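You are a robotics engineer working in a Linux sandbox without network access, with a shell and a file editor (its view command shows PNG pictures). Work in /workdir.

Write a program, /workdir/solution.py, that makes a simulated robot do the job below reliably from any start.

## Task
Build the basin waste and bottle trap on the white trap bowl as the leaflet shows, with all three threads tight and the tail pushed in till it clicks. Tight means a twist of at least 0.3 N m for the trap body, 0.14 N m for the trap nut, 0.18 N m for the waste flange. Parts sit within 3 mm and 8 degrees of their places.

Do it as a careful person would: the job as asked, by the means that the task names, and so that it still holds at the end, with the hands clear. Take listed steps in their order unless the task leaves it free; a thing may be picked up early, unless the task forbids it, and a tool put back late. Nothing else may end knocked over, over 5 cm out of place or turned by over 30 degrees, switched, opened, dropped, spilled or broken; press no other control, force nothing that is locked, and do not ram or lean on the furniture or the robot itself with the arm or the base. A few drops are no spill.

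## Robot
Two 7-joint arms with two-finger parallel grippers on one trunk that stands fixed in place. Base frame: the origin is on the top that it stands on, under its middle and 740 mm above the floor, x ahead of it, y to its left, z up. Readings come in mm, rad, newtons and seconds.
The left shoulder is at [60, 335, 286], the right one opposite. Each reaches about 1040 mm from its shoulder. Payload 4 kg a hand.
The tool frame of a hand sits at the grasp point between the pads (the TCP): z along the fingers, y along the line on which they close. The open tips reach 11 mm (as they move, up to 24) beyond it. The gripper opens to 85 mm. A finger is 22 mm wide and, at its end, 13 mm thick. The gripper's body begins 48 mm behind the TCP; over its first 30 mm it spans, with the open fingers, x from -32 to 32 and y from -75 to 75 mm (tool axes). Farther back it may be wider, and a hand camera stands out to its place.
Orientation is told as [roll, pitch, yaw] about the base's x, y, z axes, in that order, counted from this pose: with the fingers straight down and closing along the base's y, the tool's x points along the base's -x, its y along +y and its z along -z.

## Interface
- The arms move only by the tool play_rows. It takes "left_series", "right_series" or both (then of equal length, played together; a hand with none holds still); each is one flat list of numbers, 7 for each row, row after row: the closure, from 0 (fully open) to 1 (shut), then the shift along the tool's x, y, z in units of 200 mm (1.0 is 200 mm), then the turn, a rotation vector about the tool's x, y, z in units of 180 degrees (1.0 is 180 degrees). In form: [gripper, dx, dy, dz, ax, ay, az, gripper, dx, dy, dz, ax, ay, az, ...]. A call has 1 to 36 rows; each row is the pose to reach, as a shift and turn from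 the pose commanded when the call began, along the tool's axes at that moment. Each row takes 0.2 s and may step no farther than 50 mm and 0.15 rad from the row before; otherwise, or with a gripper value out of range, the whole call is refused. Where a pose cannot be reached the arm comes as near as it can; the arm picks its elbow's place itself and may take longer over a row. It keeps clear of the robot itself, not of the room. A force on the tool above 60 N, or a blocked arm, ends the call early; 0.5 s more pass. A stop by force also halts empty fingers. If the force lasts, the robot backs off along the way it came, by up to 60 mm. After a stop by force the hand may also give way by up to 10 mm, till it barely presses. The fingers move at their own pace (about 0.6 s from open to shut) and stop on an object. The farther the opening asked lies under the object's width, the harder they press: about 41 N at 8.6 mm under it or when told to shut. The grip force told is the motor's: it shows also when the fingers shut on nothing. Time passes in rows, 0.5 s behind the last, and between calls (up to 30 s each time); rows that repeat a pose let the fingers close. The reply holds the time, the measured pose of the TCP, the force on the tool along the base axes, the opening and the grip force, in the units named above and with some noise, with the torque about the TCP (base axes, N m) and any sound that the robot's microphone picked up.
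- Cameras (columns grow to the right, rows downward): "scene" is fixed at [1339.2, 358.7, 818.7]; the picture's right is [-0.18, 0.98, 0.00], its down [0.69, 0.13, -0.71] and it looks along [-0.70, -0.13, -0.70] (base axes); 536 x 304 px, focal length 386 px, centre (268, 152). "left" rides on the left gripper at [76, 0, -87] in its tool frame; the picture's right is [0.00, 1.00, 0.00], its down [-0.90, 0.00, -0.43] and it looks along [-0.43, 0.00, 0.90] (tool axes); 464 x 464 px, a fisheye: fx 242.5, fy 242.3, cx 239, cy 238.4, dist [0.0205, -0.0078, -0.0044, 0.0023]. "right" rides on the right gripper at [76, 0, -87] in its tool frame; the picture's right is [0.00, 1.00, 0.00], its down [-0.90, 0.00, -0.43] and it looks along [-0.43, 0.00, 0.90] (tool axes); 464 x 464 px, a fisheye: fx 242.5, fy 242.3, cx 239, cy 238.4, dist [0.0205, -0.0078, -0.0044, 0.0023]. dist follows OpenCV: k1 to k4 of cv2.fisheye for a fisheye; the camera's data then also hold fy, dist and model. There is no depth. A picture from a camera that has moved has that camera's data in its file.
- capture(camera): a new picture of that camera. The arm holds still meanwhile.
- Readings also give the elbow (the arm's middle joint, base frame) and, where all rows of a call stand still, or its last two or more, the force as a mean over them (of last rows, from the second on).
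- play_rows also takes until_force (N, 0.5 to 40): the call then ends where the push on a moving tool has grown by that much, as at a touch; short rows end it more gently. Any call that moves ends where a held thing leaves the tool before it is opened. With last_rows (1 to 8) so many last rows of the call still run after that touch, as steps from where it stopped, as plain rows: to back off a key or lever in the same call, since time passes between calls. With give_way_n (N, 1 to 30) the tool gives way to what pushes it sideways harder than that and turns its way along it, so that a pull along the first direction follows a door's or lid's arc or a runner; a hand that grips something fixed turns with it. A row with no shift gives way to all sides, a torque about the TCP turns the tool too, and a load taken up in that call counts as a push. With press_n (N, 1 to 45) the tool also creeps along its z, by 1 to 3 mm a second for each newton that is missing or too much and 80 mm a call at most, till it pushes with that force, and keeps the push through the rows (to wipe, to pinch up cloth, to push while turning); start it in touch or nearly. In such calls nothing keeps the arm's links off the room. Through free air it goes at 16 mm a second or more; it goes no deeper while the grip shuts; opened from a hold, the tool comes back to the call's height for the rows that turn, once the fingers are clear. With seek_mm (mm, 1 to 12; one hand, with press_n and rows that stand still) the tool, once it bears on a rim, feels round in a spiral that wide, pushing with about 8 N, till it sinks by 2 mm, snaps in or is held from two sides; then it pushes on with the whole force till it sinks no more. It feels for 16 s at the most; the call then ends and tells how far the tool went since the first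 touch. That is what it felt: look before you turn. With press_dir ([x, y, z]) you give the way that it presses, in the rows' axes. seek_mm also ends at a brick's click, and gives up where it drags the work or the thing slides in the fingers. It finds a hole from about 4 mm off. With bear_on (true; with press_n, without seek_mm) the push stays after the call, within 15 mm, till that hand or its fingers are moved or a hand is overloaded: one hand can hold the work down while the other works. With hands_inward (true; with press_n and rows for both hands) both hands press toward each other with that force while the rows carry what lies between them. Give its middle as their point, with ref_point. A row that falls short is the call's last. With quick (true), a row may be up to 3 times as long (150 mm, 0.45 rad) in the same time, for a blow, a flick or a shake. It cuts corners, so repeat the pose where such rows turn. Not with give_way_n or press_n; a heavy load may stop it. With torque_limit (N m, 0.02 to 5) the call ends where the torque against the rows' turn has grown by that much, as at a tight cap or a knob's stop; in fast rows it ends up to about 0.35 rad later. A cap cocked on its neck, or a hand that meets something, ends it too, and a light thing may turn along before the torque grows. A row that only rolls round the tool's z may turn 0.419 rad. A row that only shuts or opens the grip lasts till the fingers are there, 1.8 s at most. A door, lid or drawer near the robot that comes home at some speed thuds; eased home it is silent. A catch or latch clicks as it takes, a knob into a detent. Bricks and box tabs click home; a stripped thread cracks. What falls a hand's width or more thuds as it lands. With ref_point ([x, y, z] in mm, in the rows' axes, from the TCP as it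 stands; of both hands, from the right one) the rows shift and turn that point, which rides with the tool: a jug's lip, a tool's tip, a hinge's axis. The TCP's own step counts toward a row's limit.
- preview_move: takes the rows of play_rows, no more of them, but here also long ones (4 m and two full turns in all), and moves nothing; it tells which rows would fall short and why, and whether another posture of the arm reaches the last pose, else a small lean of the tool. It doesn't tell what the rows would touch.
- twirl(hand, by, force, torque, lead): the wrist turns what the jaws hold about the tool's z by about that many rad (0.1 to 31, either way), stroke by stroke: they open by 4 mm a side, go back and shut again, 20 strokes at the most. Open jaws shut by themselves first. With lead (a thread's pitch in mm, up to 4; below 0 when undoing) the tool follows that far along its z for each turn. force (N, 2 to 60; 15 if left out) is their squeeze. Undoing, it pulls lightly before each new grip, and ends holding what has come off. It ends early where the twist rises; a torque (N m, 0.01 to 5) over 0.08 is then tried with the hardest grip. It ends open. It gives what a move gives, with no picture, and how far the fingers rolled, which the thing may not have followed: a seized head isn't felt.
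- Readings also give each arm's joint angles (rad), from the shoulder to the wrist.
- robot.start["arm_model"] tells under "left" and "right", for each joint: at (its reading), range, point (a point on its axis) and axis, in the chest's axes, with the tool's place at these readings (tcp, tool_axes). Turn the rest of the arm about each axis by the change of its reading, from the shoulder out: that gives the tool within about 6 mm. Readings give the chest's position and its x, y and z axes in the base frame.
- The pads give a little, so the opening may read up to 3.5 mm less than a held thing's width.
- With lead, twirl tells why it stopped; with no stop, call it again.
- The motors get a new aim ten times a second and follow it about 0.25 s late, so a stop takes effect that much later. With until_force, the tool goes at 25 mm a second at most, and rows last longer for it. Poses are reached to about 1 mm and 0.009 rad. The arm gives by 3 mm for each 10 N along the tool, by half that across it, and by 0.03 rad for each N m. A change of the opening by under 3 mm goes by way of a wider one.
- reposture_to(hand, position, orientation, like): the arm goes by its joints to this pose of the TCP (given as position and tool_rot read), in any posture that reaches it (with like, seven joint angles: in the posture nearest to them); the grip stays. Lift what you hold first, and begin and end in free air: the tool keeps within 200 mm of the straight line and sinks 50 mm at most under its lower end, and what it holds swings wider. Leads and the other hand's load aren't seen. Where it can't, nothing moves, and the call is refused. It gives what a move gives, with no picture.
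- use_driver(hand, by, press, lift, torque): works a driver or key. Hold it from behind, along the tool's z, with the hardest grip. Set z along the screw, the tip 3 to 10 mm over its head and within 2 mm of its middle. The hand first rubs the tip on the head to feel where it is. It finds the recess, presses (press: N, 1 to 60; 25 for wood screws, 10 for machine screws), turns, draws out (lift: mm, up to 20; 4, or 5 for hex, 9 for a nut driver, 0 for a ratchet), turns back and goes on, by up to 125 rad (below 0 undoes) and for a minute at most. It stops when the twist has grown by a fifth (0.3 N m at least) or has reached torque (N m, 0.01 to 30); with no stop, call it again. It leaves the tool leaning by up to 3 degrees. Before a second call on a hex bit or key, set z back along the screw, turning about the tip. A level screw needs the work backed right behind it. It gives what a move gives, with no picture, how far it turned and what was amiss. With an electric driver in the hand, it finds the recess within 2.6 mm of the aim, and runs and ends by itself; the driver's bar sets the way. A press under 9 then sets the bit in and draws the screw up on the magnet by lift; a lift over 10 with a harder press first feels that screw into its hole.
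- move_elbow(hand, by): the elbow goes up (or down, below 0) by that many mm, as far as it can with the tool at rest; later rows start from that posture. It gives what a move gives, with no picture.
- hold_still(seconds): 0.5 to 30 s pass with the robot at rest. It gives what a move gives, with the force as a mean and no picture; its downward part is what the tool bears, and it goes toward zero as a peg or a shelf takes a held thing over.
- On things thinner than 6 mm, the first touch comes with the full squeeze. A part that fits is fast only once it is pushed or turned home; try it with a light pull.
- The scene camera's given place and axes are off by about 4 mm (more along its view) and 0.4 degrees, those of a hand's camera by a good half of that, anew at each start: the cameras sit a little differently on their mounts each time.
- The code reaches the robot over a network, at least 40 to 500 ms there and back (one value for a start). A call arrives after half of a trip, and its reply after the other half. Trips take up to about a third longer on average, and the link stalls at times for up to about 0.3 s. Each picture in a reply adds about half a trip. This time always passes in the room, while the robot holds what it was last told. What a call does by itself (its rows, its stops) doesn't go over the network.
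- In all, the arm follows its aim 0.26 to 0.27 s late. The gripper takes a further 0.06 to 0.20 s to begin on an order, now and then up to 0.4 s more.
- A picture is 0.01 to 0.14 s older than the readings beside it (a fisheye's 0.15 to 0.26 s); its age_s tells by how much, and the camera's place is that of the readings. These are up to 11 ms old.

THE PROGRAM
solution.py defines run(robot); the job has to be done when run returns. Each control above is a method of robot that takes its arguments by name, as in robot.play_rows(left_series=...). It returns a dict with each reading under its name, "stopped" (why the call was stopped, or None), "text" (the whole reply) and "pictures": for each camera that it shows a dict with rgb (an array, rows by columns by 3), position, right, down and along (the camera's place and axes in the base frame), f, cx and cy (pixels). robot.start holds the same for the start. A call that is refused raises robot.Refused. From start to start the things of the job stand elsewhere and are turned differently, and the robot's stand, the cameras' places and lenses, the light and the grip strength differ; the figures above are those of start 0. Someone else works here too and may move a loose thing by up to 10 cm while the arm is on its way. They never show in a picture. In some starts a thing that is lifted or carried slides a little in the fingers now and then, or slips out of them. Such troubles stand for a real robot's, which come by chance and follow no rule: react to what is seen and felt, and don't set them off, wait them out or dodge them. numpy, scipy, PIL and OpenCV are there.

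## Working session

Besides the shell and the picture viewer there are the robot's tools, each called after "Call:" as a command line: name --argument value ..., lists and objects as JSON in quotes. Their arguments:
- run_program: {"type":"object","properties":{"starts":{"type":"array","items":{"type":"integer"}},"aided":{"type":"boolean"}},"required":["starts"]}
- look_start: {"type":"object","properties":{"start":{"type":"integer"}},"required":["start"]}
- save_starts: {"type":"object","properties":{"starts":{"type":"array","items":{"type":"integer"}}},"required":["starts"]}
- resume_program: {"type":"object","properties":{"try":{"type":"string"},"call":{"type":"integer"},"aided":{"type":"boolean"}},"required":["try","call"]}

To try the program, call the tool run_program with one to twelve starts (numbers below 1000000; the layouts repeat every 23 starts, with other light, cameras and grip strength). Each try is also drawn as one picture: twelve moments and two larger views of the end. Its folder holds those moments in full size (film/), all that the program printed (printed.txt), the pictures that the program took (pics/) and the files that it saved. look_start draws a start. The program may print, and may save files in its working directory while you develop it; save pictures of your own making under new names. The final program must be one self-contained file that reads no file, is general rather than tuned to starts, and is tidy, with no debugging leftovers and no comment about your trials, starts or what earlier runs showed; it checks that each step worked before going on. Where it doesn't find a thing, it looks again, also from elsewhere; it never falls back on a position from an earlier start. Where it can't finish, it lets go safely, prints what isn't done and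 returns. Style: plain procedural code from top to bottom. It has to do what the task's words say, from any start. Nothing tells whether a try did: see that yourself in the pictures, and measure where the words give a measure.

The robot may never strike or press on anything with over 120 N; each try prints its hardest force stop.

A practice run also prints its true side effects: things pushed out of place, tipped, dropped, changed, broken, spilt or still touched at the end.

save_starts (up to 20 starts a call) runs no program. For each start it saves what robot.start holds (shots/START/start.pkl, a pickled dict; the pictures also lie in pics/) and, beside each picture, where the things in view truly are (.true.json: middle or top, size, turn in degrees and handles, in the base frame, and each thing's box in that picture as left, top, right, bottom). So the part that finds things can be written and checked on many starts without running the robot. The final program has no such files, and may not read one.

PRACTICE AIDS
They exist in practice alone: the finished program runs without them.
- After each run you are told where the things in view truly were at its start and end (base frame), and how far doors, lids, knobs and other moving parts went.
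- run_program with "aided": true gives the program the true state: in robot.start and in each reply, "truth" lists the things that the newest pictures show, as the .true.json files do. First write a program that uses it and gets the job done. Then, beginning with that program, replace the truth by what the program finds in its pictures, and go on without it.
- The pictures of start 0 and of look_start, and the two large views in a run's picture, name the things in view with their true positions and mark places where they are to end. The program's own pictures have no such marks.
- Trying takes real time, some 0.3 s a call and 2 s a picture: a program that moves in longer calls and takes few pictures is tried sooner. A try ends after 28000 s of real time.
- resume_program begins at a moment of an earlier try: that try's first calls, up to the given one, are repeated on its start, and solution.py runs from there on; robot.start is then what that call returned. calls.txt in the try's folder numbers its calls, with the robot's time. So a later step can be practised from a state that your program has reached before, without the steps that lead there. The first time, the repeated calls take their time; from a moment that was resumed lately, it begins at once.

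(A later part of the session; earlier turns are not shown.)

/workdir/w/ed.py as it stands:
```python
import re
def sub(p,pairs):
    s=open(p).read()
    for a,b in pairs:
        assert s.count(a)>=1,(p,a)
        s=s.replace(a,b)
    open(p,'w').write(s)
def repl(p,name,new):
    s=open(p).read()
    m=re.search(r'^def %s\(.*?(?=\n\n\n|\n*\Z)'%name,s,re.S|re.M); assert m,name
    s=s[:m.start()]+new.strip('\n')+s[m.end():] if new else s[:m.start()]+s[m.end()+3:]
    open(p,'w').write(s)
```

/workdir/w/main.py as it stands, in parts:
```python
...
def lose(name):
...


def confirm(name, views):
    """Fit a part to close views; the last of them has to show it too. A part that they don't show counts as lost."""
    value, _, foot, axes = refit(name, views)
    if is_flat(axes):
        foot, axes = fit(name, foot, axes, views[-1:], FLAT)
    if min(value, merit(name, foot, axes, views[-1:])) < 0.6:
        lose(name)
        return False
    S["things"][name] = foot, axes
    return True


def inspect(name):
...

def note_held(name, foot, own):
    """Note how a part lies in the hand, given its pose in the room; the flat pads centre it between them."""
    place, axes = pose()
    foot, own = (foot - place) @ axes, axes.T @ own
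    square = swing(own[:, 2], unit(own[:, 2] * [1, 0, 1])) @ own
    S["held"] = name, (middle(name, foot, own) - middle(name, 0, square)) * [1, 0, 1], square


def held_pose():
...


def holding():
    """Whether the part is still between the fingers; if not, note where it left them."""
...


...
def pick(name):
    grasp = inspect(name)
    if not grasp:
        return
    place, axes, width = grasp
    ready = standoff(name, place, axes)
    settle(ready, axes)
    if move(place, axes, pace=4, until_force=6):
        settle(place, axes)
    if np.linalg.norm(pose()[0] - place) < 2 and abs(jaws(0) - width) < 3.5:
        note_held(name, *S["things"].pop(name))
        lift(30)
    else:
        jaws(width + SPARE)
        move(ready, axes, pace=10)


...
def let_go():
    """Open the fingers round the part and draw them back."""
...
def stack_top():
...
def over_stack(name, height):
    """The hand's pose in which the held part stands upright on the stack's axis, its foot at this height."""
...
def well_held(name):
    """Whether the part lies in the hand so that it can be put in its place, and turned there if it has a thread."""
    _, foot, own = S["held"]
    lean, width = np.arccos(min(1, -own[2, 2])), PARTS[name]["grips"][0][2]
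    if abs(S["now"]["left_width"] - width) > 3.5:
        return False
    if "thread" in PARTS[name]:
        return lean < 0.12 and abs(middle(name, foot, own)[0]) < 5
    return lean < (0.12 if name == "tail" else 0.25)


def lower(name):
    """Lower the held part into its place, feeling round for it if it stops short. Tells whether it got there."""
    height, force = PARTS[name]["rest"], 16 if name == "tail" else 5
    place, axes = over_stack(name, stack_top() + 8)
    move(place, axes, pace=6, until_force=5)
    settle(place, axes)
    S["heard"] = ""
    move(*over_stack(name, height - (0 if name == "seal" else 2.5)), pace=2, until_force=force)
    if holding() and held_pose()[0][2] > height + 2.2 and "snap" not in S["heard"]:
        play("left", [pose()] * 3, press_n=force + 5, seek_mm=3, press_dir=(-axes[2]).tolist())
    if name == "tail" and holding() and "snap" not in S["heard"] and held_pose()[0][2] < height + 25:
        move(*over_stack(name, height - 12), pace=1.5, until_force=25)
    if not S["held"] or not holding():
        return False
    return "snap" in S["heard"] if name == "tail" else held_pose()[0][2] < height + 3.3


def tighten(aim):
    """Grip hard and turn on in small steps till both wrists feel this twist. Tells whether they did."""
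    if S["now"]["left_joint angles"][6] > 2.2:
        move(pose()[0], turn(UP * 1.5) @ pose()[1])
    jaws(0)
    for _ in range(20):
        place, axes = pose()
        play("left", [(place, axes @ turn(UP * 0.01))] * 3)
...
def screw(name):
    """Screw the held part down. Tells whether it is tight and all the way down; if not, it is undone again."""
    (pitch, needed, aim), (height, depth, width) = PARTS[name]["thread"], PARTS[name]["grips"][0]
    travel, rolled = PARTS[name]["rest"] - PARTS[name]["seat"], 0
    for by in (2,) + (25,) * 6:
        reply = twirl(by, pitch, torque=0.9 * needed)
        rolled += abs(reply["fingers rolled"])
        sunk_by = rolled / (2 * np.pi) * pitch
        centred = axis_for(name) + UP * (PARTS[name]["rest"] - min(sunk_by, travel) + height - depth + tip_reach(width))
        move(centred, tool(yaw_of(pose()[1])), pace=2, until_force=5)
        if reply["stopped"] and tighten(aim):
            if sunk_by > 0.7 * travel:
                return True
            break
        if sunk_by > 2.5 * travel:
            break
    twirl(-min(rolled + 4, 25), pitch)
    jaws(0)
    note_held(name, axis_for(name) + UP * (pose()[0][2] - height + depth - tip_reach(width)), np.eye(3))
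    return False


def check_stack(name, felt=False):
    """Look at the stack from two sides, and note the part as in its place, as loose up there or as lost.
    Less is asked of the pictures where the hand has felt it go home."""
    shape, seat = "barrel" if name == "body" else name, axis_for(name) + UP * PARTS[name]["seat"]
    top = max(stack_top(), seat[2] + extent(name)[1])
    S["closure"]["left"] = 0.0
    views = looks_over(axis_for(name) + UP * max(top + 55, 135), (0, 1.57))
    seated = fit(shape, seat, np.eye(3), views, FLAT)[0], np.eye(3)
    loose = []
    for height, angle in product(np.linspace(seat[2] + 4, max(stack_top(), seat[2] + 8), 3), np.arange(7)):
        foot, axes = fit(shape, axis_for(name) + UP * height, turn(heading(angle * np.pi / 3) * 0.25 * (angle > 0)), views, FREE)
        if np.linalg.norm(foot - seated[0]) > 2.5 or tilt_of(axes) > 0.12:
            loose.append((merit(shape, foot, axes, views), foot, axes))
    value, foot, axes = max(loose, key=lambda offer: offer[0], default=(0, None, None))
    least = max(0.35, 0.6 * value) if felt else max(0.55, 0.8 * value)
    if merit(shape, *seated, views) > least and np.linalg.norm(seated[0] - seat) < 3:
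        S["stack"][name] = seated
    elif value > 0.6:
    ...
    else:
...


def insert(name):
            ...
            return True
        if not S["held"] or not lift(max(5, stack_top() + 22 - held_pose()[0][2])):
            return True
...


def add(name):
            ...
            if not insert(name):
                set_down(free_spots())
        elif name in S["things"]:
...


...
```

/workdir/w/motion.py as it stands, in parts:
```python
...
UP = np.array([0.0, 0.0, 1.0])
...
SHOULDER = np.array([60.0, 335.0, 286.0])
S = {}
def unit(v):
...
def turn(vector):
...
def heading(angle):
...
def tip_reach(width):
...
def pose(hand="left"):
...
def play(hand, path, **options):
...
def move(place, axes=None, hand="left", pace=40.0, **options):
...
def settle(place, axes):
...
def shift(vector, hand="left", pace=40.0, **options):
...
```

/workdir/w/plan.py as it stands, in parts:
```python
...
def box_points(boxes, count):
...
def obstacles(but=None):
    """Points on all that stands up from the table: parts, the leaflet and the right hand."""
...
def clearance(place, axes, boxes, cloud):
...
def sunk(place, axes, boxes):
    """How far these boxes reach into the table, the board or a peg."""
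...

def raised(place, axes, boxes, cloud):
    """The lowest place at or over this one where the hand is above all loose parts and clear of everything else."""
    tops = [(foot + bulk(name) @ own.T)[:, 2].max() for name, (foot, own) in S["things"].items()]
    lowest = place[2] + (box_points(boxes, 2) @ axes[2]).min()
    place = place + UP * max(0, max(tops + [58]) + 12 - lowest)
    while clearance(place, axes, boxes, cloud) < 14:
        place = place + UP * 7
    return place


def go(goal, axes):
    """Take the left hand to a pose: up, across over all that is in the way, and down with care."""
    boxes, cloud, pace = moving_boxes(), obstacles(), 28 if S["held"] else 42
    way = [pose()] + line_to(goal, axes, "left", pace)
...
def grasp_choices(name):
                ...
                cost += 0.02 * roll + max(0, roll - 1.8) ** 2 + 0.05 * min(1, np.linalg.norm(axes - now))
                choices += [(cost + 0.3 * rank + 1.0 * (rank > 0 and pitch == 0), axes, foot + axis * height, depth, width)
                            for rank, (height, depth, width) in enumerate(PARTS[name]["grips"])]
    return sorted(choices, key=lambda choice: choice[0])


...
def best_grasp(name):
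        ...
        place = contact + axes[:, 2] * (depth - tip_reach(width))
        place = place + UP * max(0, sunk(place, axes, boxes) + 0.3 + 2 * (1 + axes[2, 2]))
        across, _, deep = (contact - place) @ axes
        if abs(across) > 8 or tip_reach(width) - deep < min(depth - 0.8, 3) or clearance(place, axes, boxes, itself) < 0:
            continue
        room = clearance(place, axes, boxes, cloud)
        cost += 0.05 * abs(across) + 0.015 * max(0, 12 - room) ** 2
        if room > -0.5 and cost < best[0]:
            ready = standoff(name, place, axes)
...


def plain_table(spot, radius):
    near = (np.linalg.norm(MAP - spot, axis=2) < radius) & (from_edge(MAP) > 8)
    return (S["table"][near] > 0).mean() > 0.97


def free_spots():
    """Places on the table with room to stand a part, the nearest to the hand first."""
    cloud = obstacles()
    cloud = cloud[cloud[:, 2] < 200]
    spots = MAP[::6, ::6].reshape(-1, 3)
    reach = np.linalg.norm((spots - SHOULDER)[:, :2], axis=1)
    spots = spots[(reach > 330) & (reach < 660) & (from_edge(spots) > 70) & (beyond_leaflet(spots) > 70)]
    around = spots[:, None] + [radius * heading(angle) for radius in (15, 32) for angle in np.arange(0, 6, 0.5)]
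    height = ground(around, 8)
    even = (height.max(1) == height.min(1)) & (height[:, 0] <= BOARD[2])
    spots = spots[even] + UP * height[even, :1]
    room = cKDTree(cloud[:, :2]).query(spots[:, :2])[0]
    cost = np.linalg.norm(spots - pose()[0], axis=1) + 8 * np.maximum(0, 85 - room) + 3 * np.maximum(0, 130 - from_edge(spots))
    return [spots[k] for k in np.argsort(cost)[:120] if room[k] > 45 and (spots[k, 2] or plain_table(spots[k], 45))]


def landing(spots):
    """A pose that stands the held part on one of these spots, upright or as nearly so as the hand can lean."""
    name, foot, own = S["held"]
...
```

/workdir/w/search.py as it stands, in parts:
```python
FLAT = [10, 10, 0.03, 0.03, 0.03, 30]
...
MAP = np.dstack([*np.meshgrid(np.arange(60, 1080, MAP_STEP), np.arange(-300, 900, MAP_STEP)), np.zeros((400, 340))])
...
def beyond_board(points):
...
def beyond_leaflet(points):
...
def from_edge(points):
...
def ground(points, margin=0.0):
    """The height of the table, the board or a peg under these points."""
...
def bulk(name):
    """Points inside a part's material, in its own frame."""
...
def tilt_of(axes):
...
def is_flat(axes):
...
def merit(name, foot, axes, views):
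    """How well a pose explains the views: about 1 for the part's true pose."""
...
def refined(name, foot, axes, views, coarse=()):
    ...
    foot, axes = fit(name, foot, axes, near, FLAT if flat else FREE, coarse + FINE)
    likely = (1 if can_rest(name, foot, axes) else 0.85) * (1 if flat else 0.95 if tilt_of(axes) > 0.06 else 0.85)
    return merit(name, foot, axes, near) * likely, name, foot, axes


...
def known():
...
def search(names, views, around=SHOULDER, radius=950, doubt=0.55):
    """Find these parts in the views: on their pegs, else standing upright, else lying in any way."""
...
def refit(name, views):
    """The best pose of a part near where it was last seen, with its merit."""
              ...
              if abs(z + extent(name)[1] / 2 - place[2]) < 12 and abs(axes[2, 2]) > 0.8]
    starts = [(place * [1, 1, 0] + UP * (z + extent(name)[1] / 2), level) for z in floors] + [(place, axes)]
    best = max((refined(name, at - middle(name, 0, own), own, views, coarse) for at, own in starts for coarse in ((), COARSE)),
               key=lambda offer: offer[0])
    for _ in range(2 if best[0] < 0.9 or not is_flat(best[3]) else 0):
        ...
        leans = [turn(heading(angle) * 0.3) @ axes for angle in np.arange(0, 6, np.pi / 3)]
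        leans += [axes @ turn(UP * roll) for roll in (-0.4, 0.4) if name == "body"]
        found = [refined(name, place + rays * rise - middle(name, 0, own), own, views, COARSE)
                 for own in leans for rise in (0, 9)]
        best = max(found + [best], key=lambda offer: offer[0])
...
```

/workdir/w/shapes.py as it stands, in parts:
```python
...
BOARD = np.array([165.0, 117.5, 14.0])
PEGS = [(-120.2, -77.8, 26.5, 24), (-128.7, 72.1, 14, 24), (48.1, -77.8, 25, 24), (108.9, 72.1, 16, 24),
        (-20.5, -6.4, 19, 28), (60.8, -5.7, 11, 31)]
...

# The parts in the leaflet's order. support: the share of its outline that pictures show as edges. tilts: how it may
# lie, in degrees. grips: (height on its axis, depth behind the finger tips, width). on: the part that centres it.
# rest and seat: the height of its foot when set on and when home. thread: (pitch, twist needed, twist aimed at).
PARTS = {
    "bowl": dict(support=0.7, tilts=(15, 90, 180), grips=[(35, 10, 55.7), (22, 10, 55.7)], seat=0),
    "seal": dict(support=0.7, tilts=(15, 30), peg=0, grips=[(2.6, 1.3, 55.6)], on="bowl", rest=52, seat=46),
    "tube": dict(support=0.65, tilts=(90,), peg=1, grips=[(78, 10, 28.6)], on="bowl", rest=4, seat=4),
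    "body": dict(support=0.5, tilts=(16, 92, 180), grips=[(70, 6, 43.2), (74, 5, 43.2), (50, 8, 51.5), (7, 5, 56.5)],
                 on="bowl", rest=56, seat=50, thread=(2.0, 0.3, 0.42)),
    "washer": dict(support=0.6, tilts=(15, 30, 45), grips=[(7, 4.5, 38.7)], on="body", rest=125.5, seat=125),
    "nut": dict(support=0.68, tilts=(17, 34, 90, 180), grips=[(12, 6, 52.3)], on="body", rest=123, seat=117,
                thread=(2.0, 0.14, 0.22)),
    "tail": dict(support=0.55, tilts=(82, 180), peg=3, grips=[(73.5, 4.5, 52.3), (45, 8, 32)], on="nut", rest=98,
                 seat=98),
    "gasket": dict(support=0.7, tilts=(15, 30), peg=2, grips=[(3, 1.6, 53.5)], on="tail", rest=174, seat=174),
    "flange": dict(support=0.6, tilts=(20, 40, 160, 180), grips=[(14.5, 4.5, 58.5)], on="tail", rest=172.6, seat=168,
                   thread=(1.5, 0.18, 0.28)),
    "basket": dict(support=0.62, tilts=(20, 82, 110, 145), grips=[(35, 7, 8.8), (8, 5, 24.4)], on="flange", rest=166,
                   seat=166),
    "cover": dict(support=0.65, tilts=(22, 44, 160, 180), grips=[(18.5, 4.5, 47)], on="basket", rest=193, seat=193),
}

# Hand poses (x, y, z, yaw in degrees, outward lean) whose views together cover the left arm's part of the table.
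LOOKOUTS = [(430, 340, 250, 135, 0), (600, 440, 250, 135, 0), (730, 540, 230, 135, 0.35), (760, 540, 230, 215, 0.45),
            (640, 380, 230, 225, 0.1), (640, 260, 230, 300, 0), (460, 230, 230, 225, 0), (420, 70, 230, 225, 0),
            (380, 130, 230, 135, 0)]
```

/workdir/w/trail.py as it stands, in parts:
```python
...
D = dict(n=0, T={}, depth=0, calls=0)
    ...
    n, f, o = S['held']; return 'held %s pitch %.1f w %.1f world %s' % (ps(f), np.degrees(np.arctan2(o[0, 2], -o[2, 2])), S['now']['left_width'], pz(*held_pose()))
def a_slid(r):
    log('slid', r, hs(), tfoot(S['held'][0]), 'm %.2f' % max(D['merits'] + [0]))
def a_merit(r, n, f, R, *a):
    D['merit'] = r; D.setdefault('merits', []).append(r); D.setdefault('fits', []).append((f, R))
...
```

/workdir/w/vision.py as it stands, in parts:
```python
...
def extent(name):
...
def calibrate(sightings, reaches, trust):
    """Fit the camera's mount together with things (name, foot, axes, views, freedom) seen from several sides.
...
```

View /workdir/w/a.png

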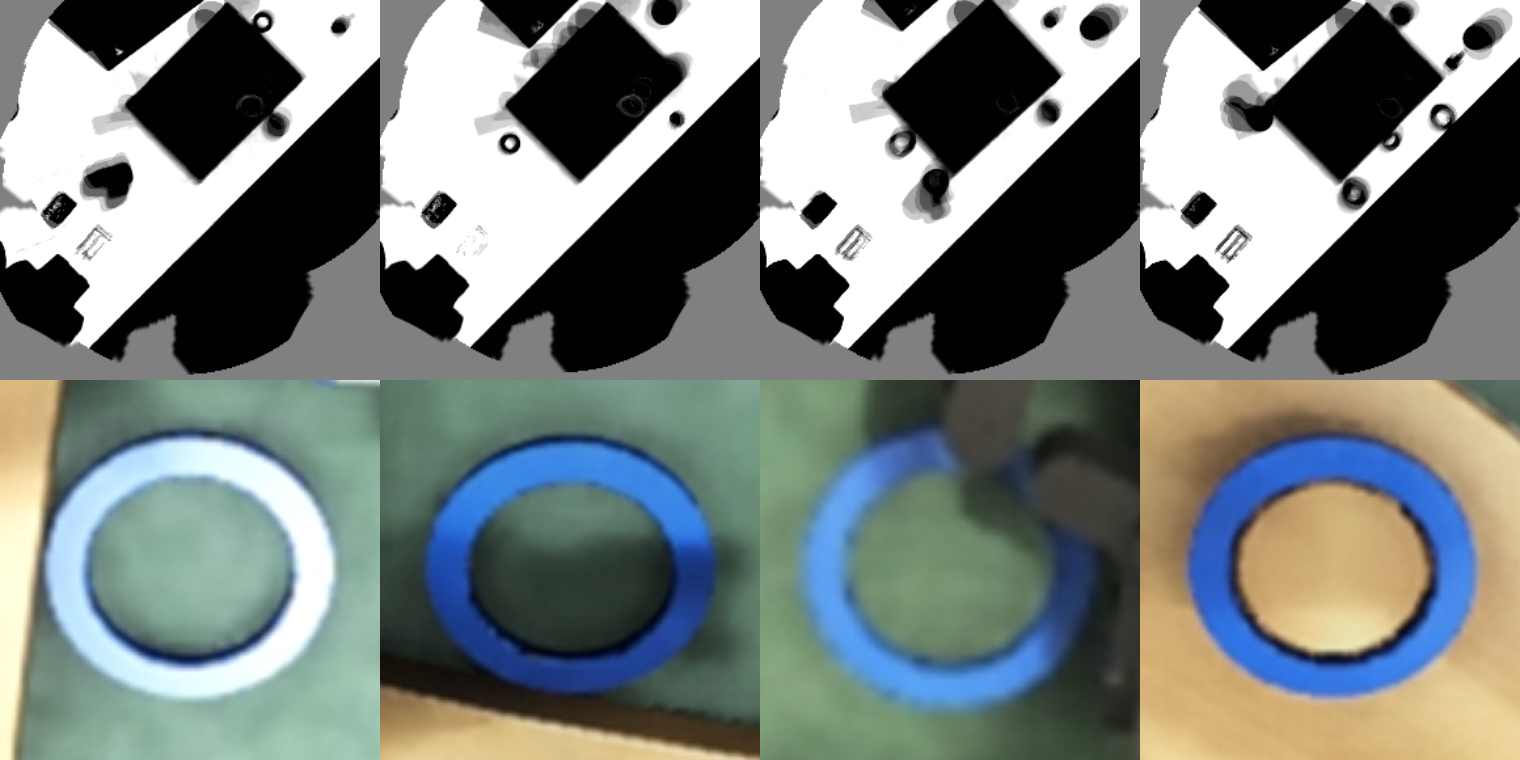

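```bash
cd /workdir; python3 - <<'EOF'
exec(open('w/ed.py').read())
s=open('w/shapes.py').read()
a=s.index('# The parts in the leaflet'); b=s.index('# Hand poses')
s=s[:a]+'''# The parts in the leaflet's order. support: the share of its outline that pictures show as edges. tilts: how it may
# lie, in degrees. grips, the one for fitting it first: (height on its axis, distance from that axis, depth behind the
# finger tips, width). on: the part that centres it. rest and seat: the height of its foot when set on and when home.
# thread: (pitch, twist needed, twist aimed at).
PARTS = {
    "bowl": dict(support=0.7, tilts=(15, 90, 180), grips=[(35, 0, 10, 55.7), (22, 0, 10, 55.7)], seat=0),
    "seal": dict(support=0.7, tilts=(15, 30), peg=0, grips=[(2.4, 0, 4.2, 55.6), (2.4, 25, 4, 5.5)], on="bowl",
                 rest=52.5, seat=46),
    "tube": dict(support=0.65, tilts=(90,), peg=1, grips=[(78, 0, 10, 28.6)], on="bowl", rest=4, seat=4),
    "body": dict(support=0.54, tilts=(16, 92, 180), on="bowl", rest=56, seat=50, thread=(2.0, 0.3, 0.42),
                 grips=[(70, 0, 6, 43.2), (74, 0, 5, 43.2), (50, 0, 8, 51.5), (7, 0, 5, 56.5)]),
    "washer": dict(support=0.63, tilts=(15, 30, 45, 150, 165, 180), on="body", rest=126, seat=125,
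                   grips=[(7, 0, 4.5, 38.7), (4.5, 0, 4, 37), (5, 15.7, 4, 7)]),
    "nut": dict(support=0.64, tilts=(17, 34, 90, 163, 180), grips=[(12, 0, 6, 52.3)], on="body", rest=123.5, seat=117,
                thread=(2.0, 0.14, 0.22)),
    "tail": dict(support=0.58, tilts=(82, 180), peg=3, grips=[(73.5, 0, 4.5, 52.3), (45, 0, 8, 32)], on="nut", rest=98,
                 seat=98),
    "gasket": dict(support=0.7, tilts=(15, 30), peg=2, grips=[(3.2, 0, 3.7, 53.5), (3.2, 21.5, 4, 10.3)], on="tail",
                   rest=175, seat=174),
    "flange": dict(support=0.58, tilts=(20, 40, 160, 180), grips=[(14.5, 0, 4.5, 58.5), (6, 0, 5, 32)], on="tail",
                   rest=173.5, seat=168, thread=(1.5, 0.18, 0.28)),
    "basket": dict(support=0.6, tilts=(20, 82, 110, 145), grips=[(35, 0, 7, 8.8), (8, 0, 5, 24.4)], on="flange",
                   rest=166, seat=166),
    "cover": dict(support=0.65, tilts=(22, 44, 160, 180), grips=[(18.5, 0, 4.5, 47), (6, 0, 5, 15)], on="basket",
                  rest=193.5, seat=193),
}

'''+s[b:]
open('w/shapes.py','w').write(s)
P='w/plan.py'; M='w/main.py'
repl(P,'raised','''
def raised(place, axes, boxes, cloud):
    """The lowest place at or over this one where the hand is clear of everything. The empty hand keeps above all loose
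    parts; a part is carried no higher than need be."""
    tops = [(foot + bulk(name) @ own.T)[:, 2].max() for name, (foot, own) in S["things"].items()]
    floor = max(tops + [58]) + 12
    if S["held"] and len(known()) == len(PARTS) - 1:
        floor = PEGS[-1][3] + 10
    place = place + UP * max(0, floor - place[2] - (box_points(boxes, 2) @ axes[2]).min())
    while clearance(place, axes, boxes, cloud) < 14:
        place = place + UP * 7
    return place
''')
sub(P,[('''                choices += [(cost + 0.3 * rank + 1.0 * (rank > 0 and pitch == 0), axes, foot + axis * height, depth, width)
                            for rank, (height, depth, width) in enumerate(PARTS[name]["grips"])]
''','''                for rank, (height, off, depth, width) in enumerate(PARTS[name]["grips"]):
                    extra = 0.3 * rank + 1.0 * (rank > 0 and pitch == 0) + 1.5 * (off > 0)
                    choices.append((cost + extra, axes, foot + axis * height + closing * off, depth, width))
'''),
('''        place = place + UP * max(0, sunk(place, axes, boxes) + 0.3 + 2 * (1 + axes[2, 2]))
        across, _, deep = (contact - place) @ axes
        if abs(across) > 8 or tip_reach(width) - deep < min(depth - 0.8, 3) or clearance(place, axes, boxes, itself) < 0:
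            continue
        room = clearance(place, axes, boxes, cloud)
        cost += 0.05 * abs(across) + 0.015 * max(0, 12 - room) ** 2
''','''        rise = max(0, sunk(place, axes, boxes) + 0.3 + 1.5 * (1 + axes[2, 2]))
        aside = np.clip(rise / axes[2, 0], -6, 6) if abs(axes[2, 0]) > 0.15 else 0
        place = place + axes[:, 0] * aside + UP * (rise - aside * axes[2, 0])
        across, _, deep = (contact - place) @ axes
        covered = tip_reach(width) - deep
        if abs(across) > 8 or covered < (1.2 if extent(name)[1] < 10 else 3) or clearance(place, axes, boxes, itself) < 0:
            continue
        room = clearance(place, axes, boxes, cloud)
        cost += 0.05 * abs(across) + 0.1 * (depth - covered) + 0.015 * max(0, 12 - room) ** 2
'''),
('''    return (S["table"][near] > 0).mean() > 0.97''','''    return (S["table"][near] > 0.3).mean() > 0.97'''),
])
repl(P,'free_spots','''
def free_spots():
    """Places with room to stand a part: those on the board first, and of these the nearest to the hand."""
    cloud = obstacles()
    cloud = cloud[cloud[:, 2] < 200]
    spots = MAP[::5, ::5].reshape(-1, 3)
    reach = np.linalg.norm((spots - SHOULDER)[:, :2], axis=1)
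    spots = spots[(reach > 330) & (reach < 660) & (from_edge(spots) > 70) & (beyond_leaflet(spots) > 70)
                  & (beyond_board(spots) < 120)]
    around = spots[:, None] + [radius * heading(angle) for radius in (15, 32) for angle in np.arange(0, 6, 0.5)]
    height = ground(around, 8)
    even = (height.max(1) == height.min(1)) & (height[:, 0] <= BOARD[2])
    spots = spots[even] + UP * height[even, :1]
    room = cKDTree(cloud[:, :2]).query(spots[:, :2])[0]
    cost = np.linalg.norm(spots - pose()[0], axis=1) + 150 * (spots[:, 2] == 0)
    cost += 8 * np.maximum(0, 85 - room) + 3 * np.maximum(0, 130 - from_edge(spots))
    return [spots[k] for k in np.argsort(cost)[:120] if room[k] > 45 and (spots[k, 2] or plain_table(spots[k], 50))]
''')
repl(M,'note_held','''
def note_held(name, foot, own):
    """Note how a part lies in the hand, given its pose in the room."""
    place, axes = pose()
    S["held"] = name, (foot - place) @ axes, axes.T @ own
''')
repl(M,'confirm','''
def confirm(name, views):
    """Fit a part to close views; the last of them has to show it too. A part that they don't show counts as lost."""
    value, _, foot, axes = refit(name, views)
    if min(value, merit(name, foot, axes, views[-1:]) + 0.1) < 0.6:
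        lose(name)
        return False
    if is_flat(axes) and value > 0.8 and len(views) > 1:
        foot, axes = calibrate([(name, foot, axes, views, FLAT)], (3, 2.5, 2), 0.1)[0]
    S["things"][name] = foot, axes
    return True
''')
repl(M,'lift','''
def lift(way):
    """Raise the held part; one that is caught is let go and looked for anew. Tells whether it is still in the hand."""
    free = shift(way, pace=6, until_force=20)
    if holding() and not free:
        S["lost"] = held_pose()[0]
        let_go()
    return S["held"] is not None
''')
repl(M,'lower','''
def lower(name):
    """Lower the held part into its place. Where it stops short it is felt round for; the seal, which would tip in the
    fingers, is tried a little to the side instead. Tells whether it got there."""
    height, force = PARTS[name]["rest"], {"tail": 16, "seal": 3}.get(name, 5)
    asides = [0] + [heading(2.4 * k) * (0.9 + 0.12 * k) for k in range(10) if name == "seal"]
    S["heard"] = ""
    for aside in asides:
        place, axes = over_stack(name, stack_top() + 4.5)
        move(place + aside, axes, pace=4, until_force=5)
        settle(place + aside, axes)
        place = over_stack(name, height - (0 if name == "seal" else 2.5))[0]
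        move(place + aside, axes, pace=0.7 if name == "seal" else 2, until_force=force)
        if not holding():
            return False
        short = held_pose()[0][2] > height + 2.5 and "snap" not in S["heard"]
        if not short:
            break
    if short and name != "seal":
        play("left", [pose()] * 3, press_n=force + 5, seek_mm=3, press_dir=(-axes[2]).tolist())
    if name == "tail" and "snap" not in S["heard"] and held_pose()[0][2] < height + 25:
        move(*over_stack(name, height - 12), pace=1.5, until_force=25)
    return holding() and ("snap" in S["heard"] if name == "tail" else held_pose()[0][2] < height + 3.3)
''')
sub(M,[('        lift(30)\n','        lift(30 * unit(UP - axes[:, 2]))\n'),('lift(max(5, stack_top() + 22 - held_pose()[0][2]))','lift(UP * max(5, stack_top() + 22 - held_pose()[0][2]))'),
('PARTS[name]["grips"][0][2]','PARTS[name]["grips"][0][3]'),('(height, depth, width) = PARTS','(height, _, depth, width) = PARTS'),
('max(0.55, 0.8 * value)','max(0.55, 0.75 * value)'),
('''    return lean < (0.12 if name == "tail" else 0.25)''','''    return lean < (0.12 if name == "tail" else 0.3)'''),
('''    lean, width = np.arccos(min(1, -own[2, 2])),''','''    lean, width = np.arccos(min(1, -own[2, 2])),'''),
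])
sub('w/search.py',[('0.95 if tilt_of(axes) > 0.06 else 0.85','0.95 if tilt_of(axes) > 0.1 else 0.88'),
('''        leans += [axes @ turn(UP * roll) for roll in (-0.4, 0.4) if name == "body"]
''','''        leans += [axes @ turn(UP * roll) for roll in (-0.4, 0.4) if name == "body"]
        leans += [axes @ np.diag([1, -1, -1])] * (name == "washer")
'''),
('''for z in floors] + [(place, axes)]
''','''for z in floors] + [(place, axes)]
    starts += [(at, own @ np.diag([1, -1, -1])) for at, own in starts if name == "washer"]
''')])
sub('w/trail.py',[("def a_slid(r):\n","def a_slid(r):\n    D['merits'] = D['merits'] or [0]\n")])
EOF
grep -n "tilt_of(axes) > 0.1\|def is_flat" -A2 w/search.py | head; w/build.sh
```

```text
193:def is_flat(axes):
194-    return abs(axes[2, 2]) > 0.9999
195-
--
217:    likely = (1 if can_rest(name, foot, axes) else 0.85) * (1 if flat else 0.95 if tilt_of(axes) > 0.1 else 0.88)
218-    return merit(name, foot, axes, near) * likely, name, foot, axes
219-
1576 ../solution.py
```

```bash
cd /workdir; ls; wc -l w/*.py | tail -60 | grep -E "motion|shapes|vision|search|plan|main|trail"; cat w/build.sh
```

```text
__pycache__
pics
runs
shots
solution.py
start0
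w
   402 w/main.py
   179 w/motion.py
   233 w/plan.py
   307 w/search.py
    58 w/shapes.py
    88 w/trail.py
   309 w/vision.py
   169 w/vision_old.py
#!/bin/bash
cd /workdir/w
if [ "$1" = final ]; then cat motion.py shapes.py vision.py search.py plan.py main.py > ../solution.py
else cat motion.py shapes.py vision.py search.py plan.py main.py trail.py $1 > ../solution.py; fi
python3 -m py_compile ../solution.py && wc -l ../solution.py
```

```bash
cd /workdir; cat w/motion.py w/shapes.py
```

```text
from functools import lru_cache
from itertools import product

import numpy as np
import cv2
from scipy.ndimage import maximum_filter1d
from scipy.spatial import cKDTree
from scipy.spatial.transform import Rotation

UP = np.array([0.0, 0.0, 1.0])
TOOL_DOWN = np.diag([-1.0, 1.0, -1.0])
SHOULDER = np.array([60.0, 335.0, 286.0])
S = {}


def unit(v):
    v = np.asarray(v, float)
    return v / (np.linalg.norm(v) + 1e-12)


def turn(vector):
    return Rotation.from_rotvec(vector).as_matrix()


def turn_of(matrix):
    return Rotation.from_matrix(matrix).as_rotvec()


def heading(angle):
    return np.array([np.cos(angle), np.sin(angle), 0.0])


def swing(a, b):
    """The shortest turn that takes direction a to direction b."""
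    c = np.cross(a, b)
    return turn(unit(c) * np.arctan2(np.linalg.norm(c), np.dot(a, b)))


def tool(yaw, back=UP):
    """Tool axes for a yaw, with the wrist in direction `back` from the fingers."""
    return swing(UP, unit(back)) @ turn(UP * yaw) @ TOOL_DOWN


def yaw_of(axes):
    level = swing(-axes[:, 2], UP) @ axes
    return np.arctan2(-level[1, 0], -level[0, 0])


def wrap(angle):
    return (angle + np.pi) % (2 * np.pi) - np.pi


def tip_reach(width):
    return np.interp(width, [0, 18, 30, 43, 56, 68, 85], [24.2, 24.1, 23.6, 22.1, 19.9, 16.8, 10.8])


def call(name, **arguments):
    reply = getattr(S["robot"], name)(**arguments)
    S["now"].update(reply)
    S["heard"] += "".join(line for line in reply["text"].splitlines() if line.startswith("heard"))
    return reply


def pose(hand="left"):
    now = S["now"]
    axes = Rotation.from_euler("xyz", now[hand + "_tool_rot"]).as_matrix() @ TOOL_DOWN
    return np.array(now[hand + "_position"], float), axes


def forward(hand, joints):
    model = S["model"][hand]
    rot, shift, axes, points = np.eye(3), S["chest"], [], []
    for axis, point, angle in zip(model["axis"], model["point"], joints - model["at"]):
        axes.append(rot @ axis)
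        points.append(rot @ point + shift)
        step = cv2.Rodrigues(unit(axis) * angle)[0]
        shift = rot @ (point - step @ point) + shift
        rot = rot @ step
    place = rot @ model["tcp"] + shift
    jacobian = np.vstack([np.cross(axes, place - np.array(points)).T / 300, np.array(axes).T])
    return place, rot @ np.array(model["tool_axes"]).T, jacobian


def inverse(hand, place, axes, seed):
    joints = np.array(seed, float)
    limits = np.array(S["model"][hand]["range"]) + [0.12, -0.12]
    limits[3] += [0.2, 0.1]
    for _ in range(40):
        p, r, jacobian = forward(hand, joints)
        error = np.r_[(place - p) / 300, turn_of(axes @ r.T)]
        size = np.linalg.norm(error)
        if size < 2e-3:
            return joints
        step = jacobian.T @ np.linalg.solve(jacobian @ jacobian.T + 2e-3 * np.eye(6), error * min(1, 0.4 / size))
        joints = np.clip(joints + step, limits[:, 0], limits[:, 1])
    return None


def azimuth_of(place):
    return np.arctan2(place[1] - SHOULDER[1], place[0] - SHOULDER[0])


def roll_for(place, axes):
    """About where the left wrist's last joint stands at this pose."""
    return wrap(np.pi + azimuth_of(place) - yaw_of(axes))


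def left_posture(place, axes):
    seed = [-azimuth_of(place), 0.7, 0, 1.3, 0, 1.0, np.clip(roll_for(place, axes), -2.7, 2.7)]
    return inverse("left", place, axes, seed)


def reposture(hand, place, axes, like):
    angles = Rotation.from_matrix(axes @ TOOL_DOWN).as_euler("xyz")
    return call("reposture_to", hand=hand, position=np.array(place, float).tolist(), orientation=angles.tolist(),
                like=np.array(like, float).tolist())


def play(hand, path, **options):
    start, axes = pose(hand)
    rows = []
    for place, rot in path:
        rows += [S["closure"][hand], *(axes.T @ (place - start) / 200), *(turn_of(axes.T @ rot) / np.pi)]
    return call("play_rows", **{hand + "_series": [float(v) for v in rows]}, **options)


def line_to(goal, goal_axes, hand, pace):
    """Poses on the straight way to a goal; the left wrist rolls on the side that its joint allows."""
    place, axes = pose(hand)
    yaw, spin = yaw_of(axes), wrap(yaw_of(goal_axes) - yaw_of(axes))
    if hand == "left" and abs(spin) > 0.3:
        allowed = S["now"]["left_joint angles"][6] - roll_for(goal, goal_axes) + azimuth_of(goal) - azimuth_of(place)
        spin += 2 * np.pi * round((allowed - spin) / (2 * np.pi))
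    lean = np.linalg.norm(goal_axes[:, 2] - axes[:, 2]) * 1.15
    count = int(np.ceil(max(np.linalg.norm(goal - place) / pace, (abs(spin) + lean) / 0.135, 1)))
    return [(place + k * (goal - place), tool(yaw + k * spin, -(1 - k) * axes[:, 2] - k * goal_axes[:, 2]))
            for k in np.arange(1, count + 1) / count]


def follow(path, hand="left", **options):
    """Play a path in as few calls as may be. Tells whether it ran to its end."""
    while path:
        axes = pose(hand)[1]
        count = 1
        while count < min(36, len(path)) and np.linalg.norm(turn_of(axes.T @ path[count][1])) < 2.95:
            count += 1
        if play(hand, path[:count], **options)["stopped"]:
            return False
        if len(path) > count and np.linalg.norm(pose(hand)[0] - path[count - 1][0]) > 8:
            return False
        path = path[count:]
    return True


def move(place, axes=None, hand="left", pace=40.0, **options):
    axes = pose(hand)[1] if axes is None else axes
    return follow(line_to(np.array(place, float), axes, hand, pace), hand, **options)


def settle(place, axes):
    for _ in range(3):
        p, r = pose()
        if np.linalg.norm(p - place) < 0.5 and np.linalg.norm(turn_of(r.T @ axes)) < 0.01:
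            return
        move(place, axes)


def shift(vector, hand="left", pace=40.0, **options):
    return move(pose(hand)[0] + vector, None, hand, pace, **options)


def jaws(width, hand="left"):
    S["closure"][hand] = float(np.clip(1 - width / 85.3, 0, 1))
    rest(hand)
    return S["now"][hand + "_width"]


def rest(hand="left"):
    play(hand, [pose(hand)])

# Sections of the parts as (radius, height above the foot) corners, in mm.
PROFILE = {
    "bowl": [(0, 0), (27.9, 0.5), (28.1, 45.5), (24.1, 45.4), (24.6, 59.1), (21.2, 59.9), (21.2, 4.1), (0, 4)],
    "seal": [(24.8, 0.4), (27.8, 0.3), (27.9, 3.6), (24.8, 3.6)],
    "tube": [(12, 0), (14.5, 0), (14.2, 89.4), (12, 90)],
    "body": [(25, 0.1), (28.5, 0), (28.7, 13.3), (25.8, 13.4), (26, 59.1), (21.7, 61.9), (22.1, 77.6), (17.6, 78),
             (17.7, 54), (13.9, 53.8), (15.4, 46.4), (21, 44), (21.7, 14.2), (24.1, 14)],
    "outlet": [(13, 18), (17.1, 17.9), (17, 39.7), (18.7, 38.7), (19.2, 50.3), (13.3, 49.7)],
    "washer": [(16.4, 1.1), (16.8, 1.3), (19.3, 8), (16.5, 8.4)],
    "nut": [(23.2, 0.1), (26.3, 0.1), (26.3, 19.9), (16.6, 19.4), (17.3, 18.5), (22.5, 17)],
    "tail": [(13.4, 0), (15.8, 0.1), (16.7, 63), (26.1, 71.2), (27.2, 76.1), (18.7, 75.7), (16.8, 81.1), (16.2, 79.7),
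             (16.8, 68.1), (13, 67)],
    "gasket": [(19.3, 0.4), (25.3, 1), (26.8, 4.9), (19.6, 4.8)],
    "flange": [(13.5, 0), (16, 0), (16, 11), (27.8, 12), (29, 17.1), (16, 16.6), (16, 14.9), (13.7, 13.9)],
    "basket": [(0, 0), (12.3, 0), (12.3, 17), (15, 17.1), (15.4, 18.6), (10.7, 18.6), (10.6, 2), (5.1, 2),
               (4.1, 41.8), (0, 42)],
    "cover": [(4.5, 0), (7.4, 0), (7.4, 15), (22, 15.5), (23.9, 21), (0, 26), (0, 15), (4.5, 15)],
}
PROFILE["barrel"] = PROFILE["body"]
OUTLET_HEIGHT = 34.0
BOARD = np.array([165.0, 117.5, 14.0])
PEGS = [(-120.2, -77.8, 26.5, 24), (-128.7, 72.1, 14, 24), (48.1, -77.8, 25, 24), (108.9, 72.1, 16, 24),
        (-20.5, -6.4, 19, 28), (60.8, -5.7, 11, 31)]
LEAFLET = np.array([210.0, 193.0, 265.0])


# The parts in the leaflet's order. support: the share of its outline that pictures show as edges. tilts: how it may
# lie, in degrees. grips, the one for fitting it first: (height on its axis, distance from that axis, depth behind the
# finger tips, width). on: the part that centres it. rest and seat: the height of its foot when set on and when home.
# thread: (pitch, twist needed, twist aimed at).
PARTS = {
    "bowl": dict(support=0.7, tilts=(15, 90, 180), grips=[(35, 0, 10, 55.7), (22, 0, 10, 55.7)], seat=0),
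    "seal": dict(support=0.7, tilts=(15, 30), peg=0, grips=[(2.4, 0, 4.2, 55.6), (2.4, 25, 4, 5.5)], on="bowl",
                 rest=52.5, seat=46),
    "tube": dict(support=0.65, tilts=(90,), peg=1, grips=[(78, 0, 10, 28.6)], on="bowl", rest=4, seat=4),
    "body": dict(support=0.54, tilts=(16, 92, 180), on="bowl", rest=56, seat=50, thread=(2.0, 0.3, 0.42),
                 grips=[(70, 0, 6, 43.2), (74, 0, 5, 43.2), (50, 0, 8, 51.5), (7, 0, 5, 56.5)]),
    "washer": dict(support=0.63, tilts=(15, 30, 45, 150, 165, 180), on="body", rest=126, seat=125,
                   grips=[(7, 0, 4.5, 38.7), (4.5, 0, 4, 37), (5, 15.7, 4, 7)]),
    "nut": dict(support=0.64, tilts=(17, 34, 90, 163, 180), grips=[(12, 0, 6, 52.3)], on="body", rest=123.5, seat=117,
                thread=(2.0, 0.14, 0.22)),
    "tail": dict(support=0.58, tilts=(82, 180), peg=3, grips=[(73.5, 0, 4.5, 52.3), (45, 0, 8, 32)], on="nut", rest=98,
                 seat=98),
    "gasket": dict(support=0.7, tilts=(15, 30), peg=2, grips=[(3.2, 0, 3.7, 53.5), (3.2, 21.5, 4, 10.3)], on="tail",
                   rest=175, seat=174),
    "flange": dict(support=0.58, tilts=(20, 40, 160, 180), grips=[(14.5, 0, 4.5, 58.5), (6, 0, 5, 32)], on="tail",
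                   rest=173.5, seat=168, thread=(1.5, 0.18, 0.28)),
    "basket": dict(support=0.6, tilts=(20, 82, 110, 145), grips=[(35, 0, 7, 8.8), (8, 0, 5, 24.4)], on="flange",
                   rest=166, seat=166),
    "cover": dict(support=0.65, tilts=(22, 44, 160, 180), grips=[(18.5, 0, 4.5, 47), (6, 0, 5, 15)], on="basket",
                  rest=193.5, seat=193),
}

# Hand poses (x, y, z, yaw in degrees, outward lean) whose views together cover the left arm's part of the table.
LOOKOUTS = [(430, 340, 250, 135, 0), (600, 440, 250, 135, 0), (730, 540, 230, 135, 0.35), (760, 540, 230, 215, 0.45),
            (640, 380, 230, 225, 0.1), (640, 260, 230, 300, 0), (460, 230, 230, 225, 0), (420, 70, 230, 225, 0),
            (380, 130, 230, 135, 0)]
```

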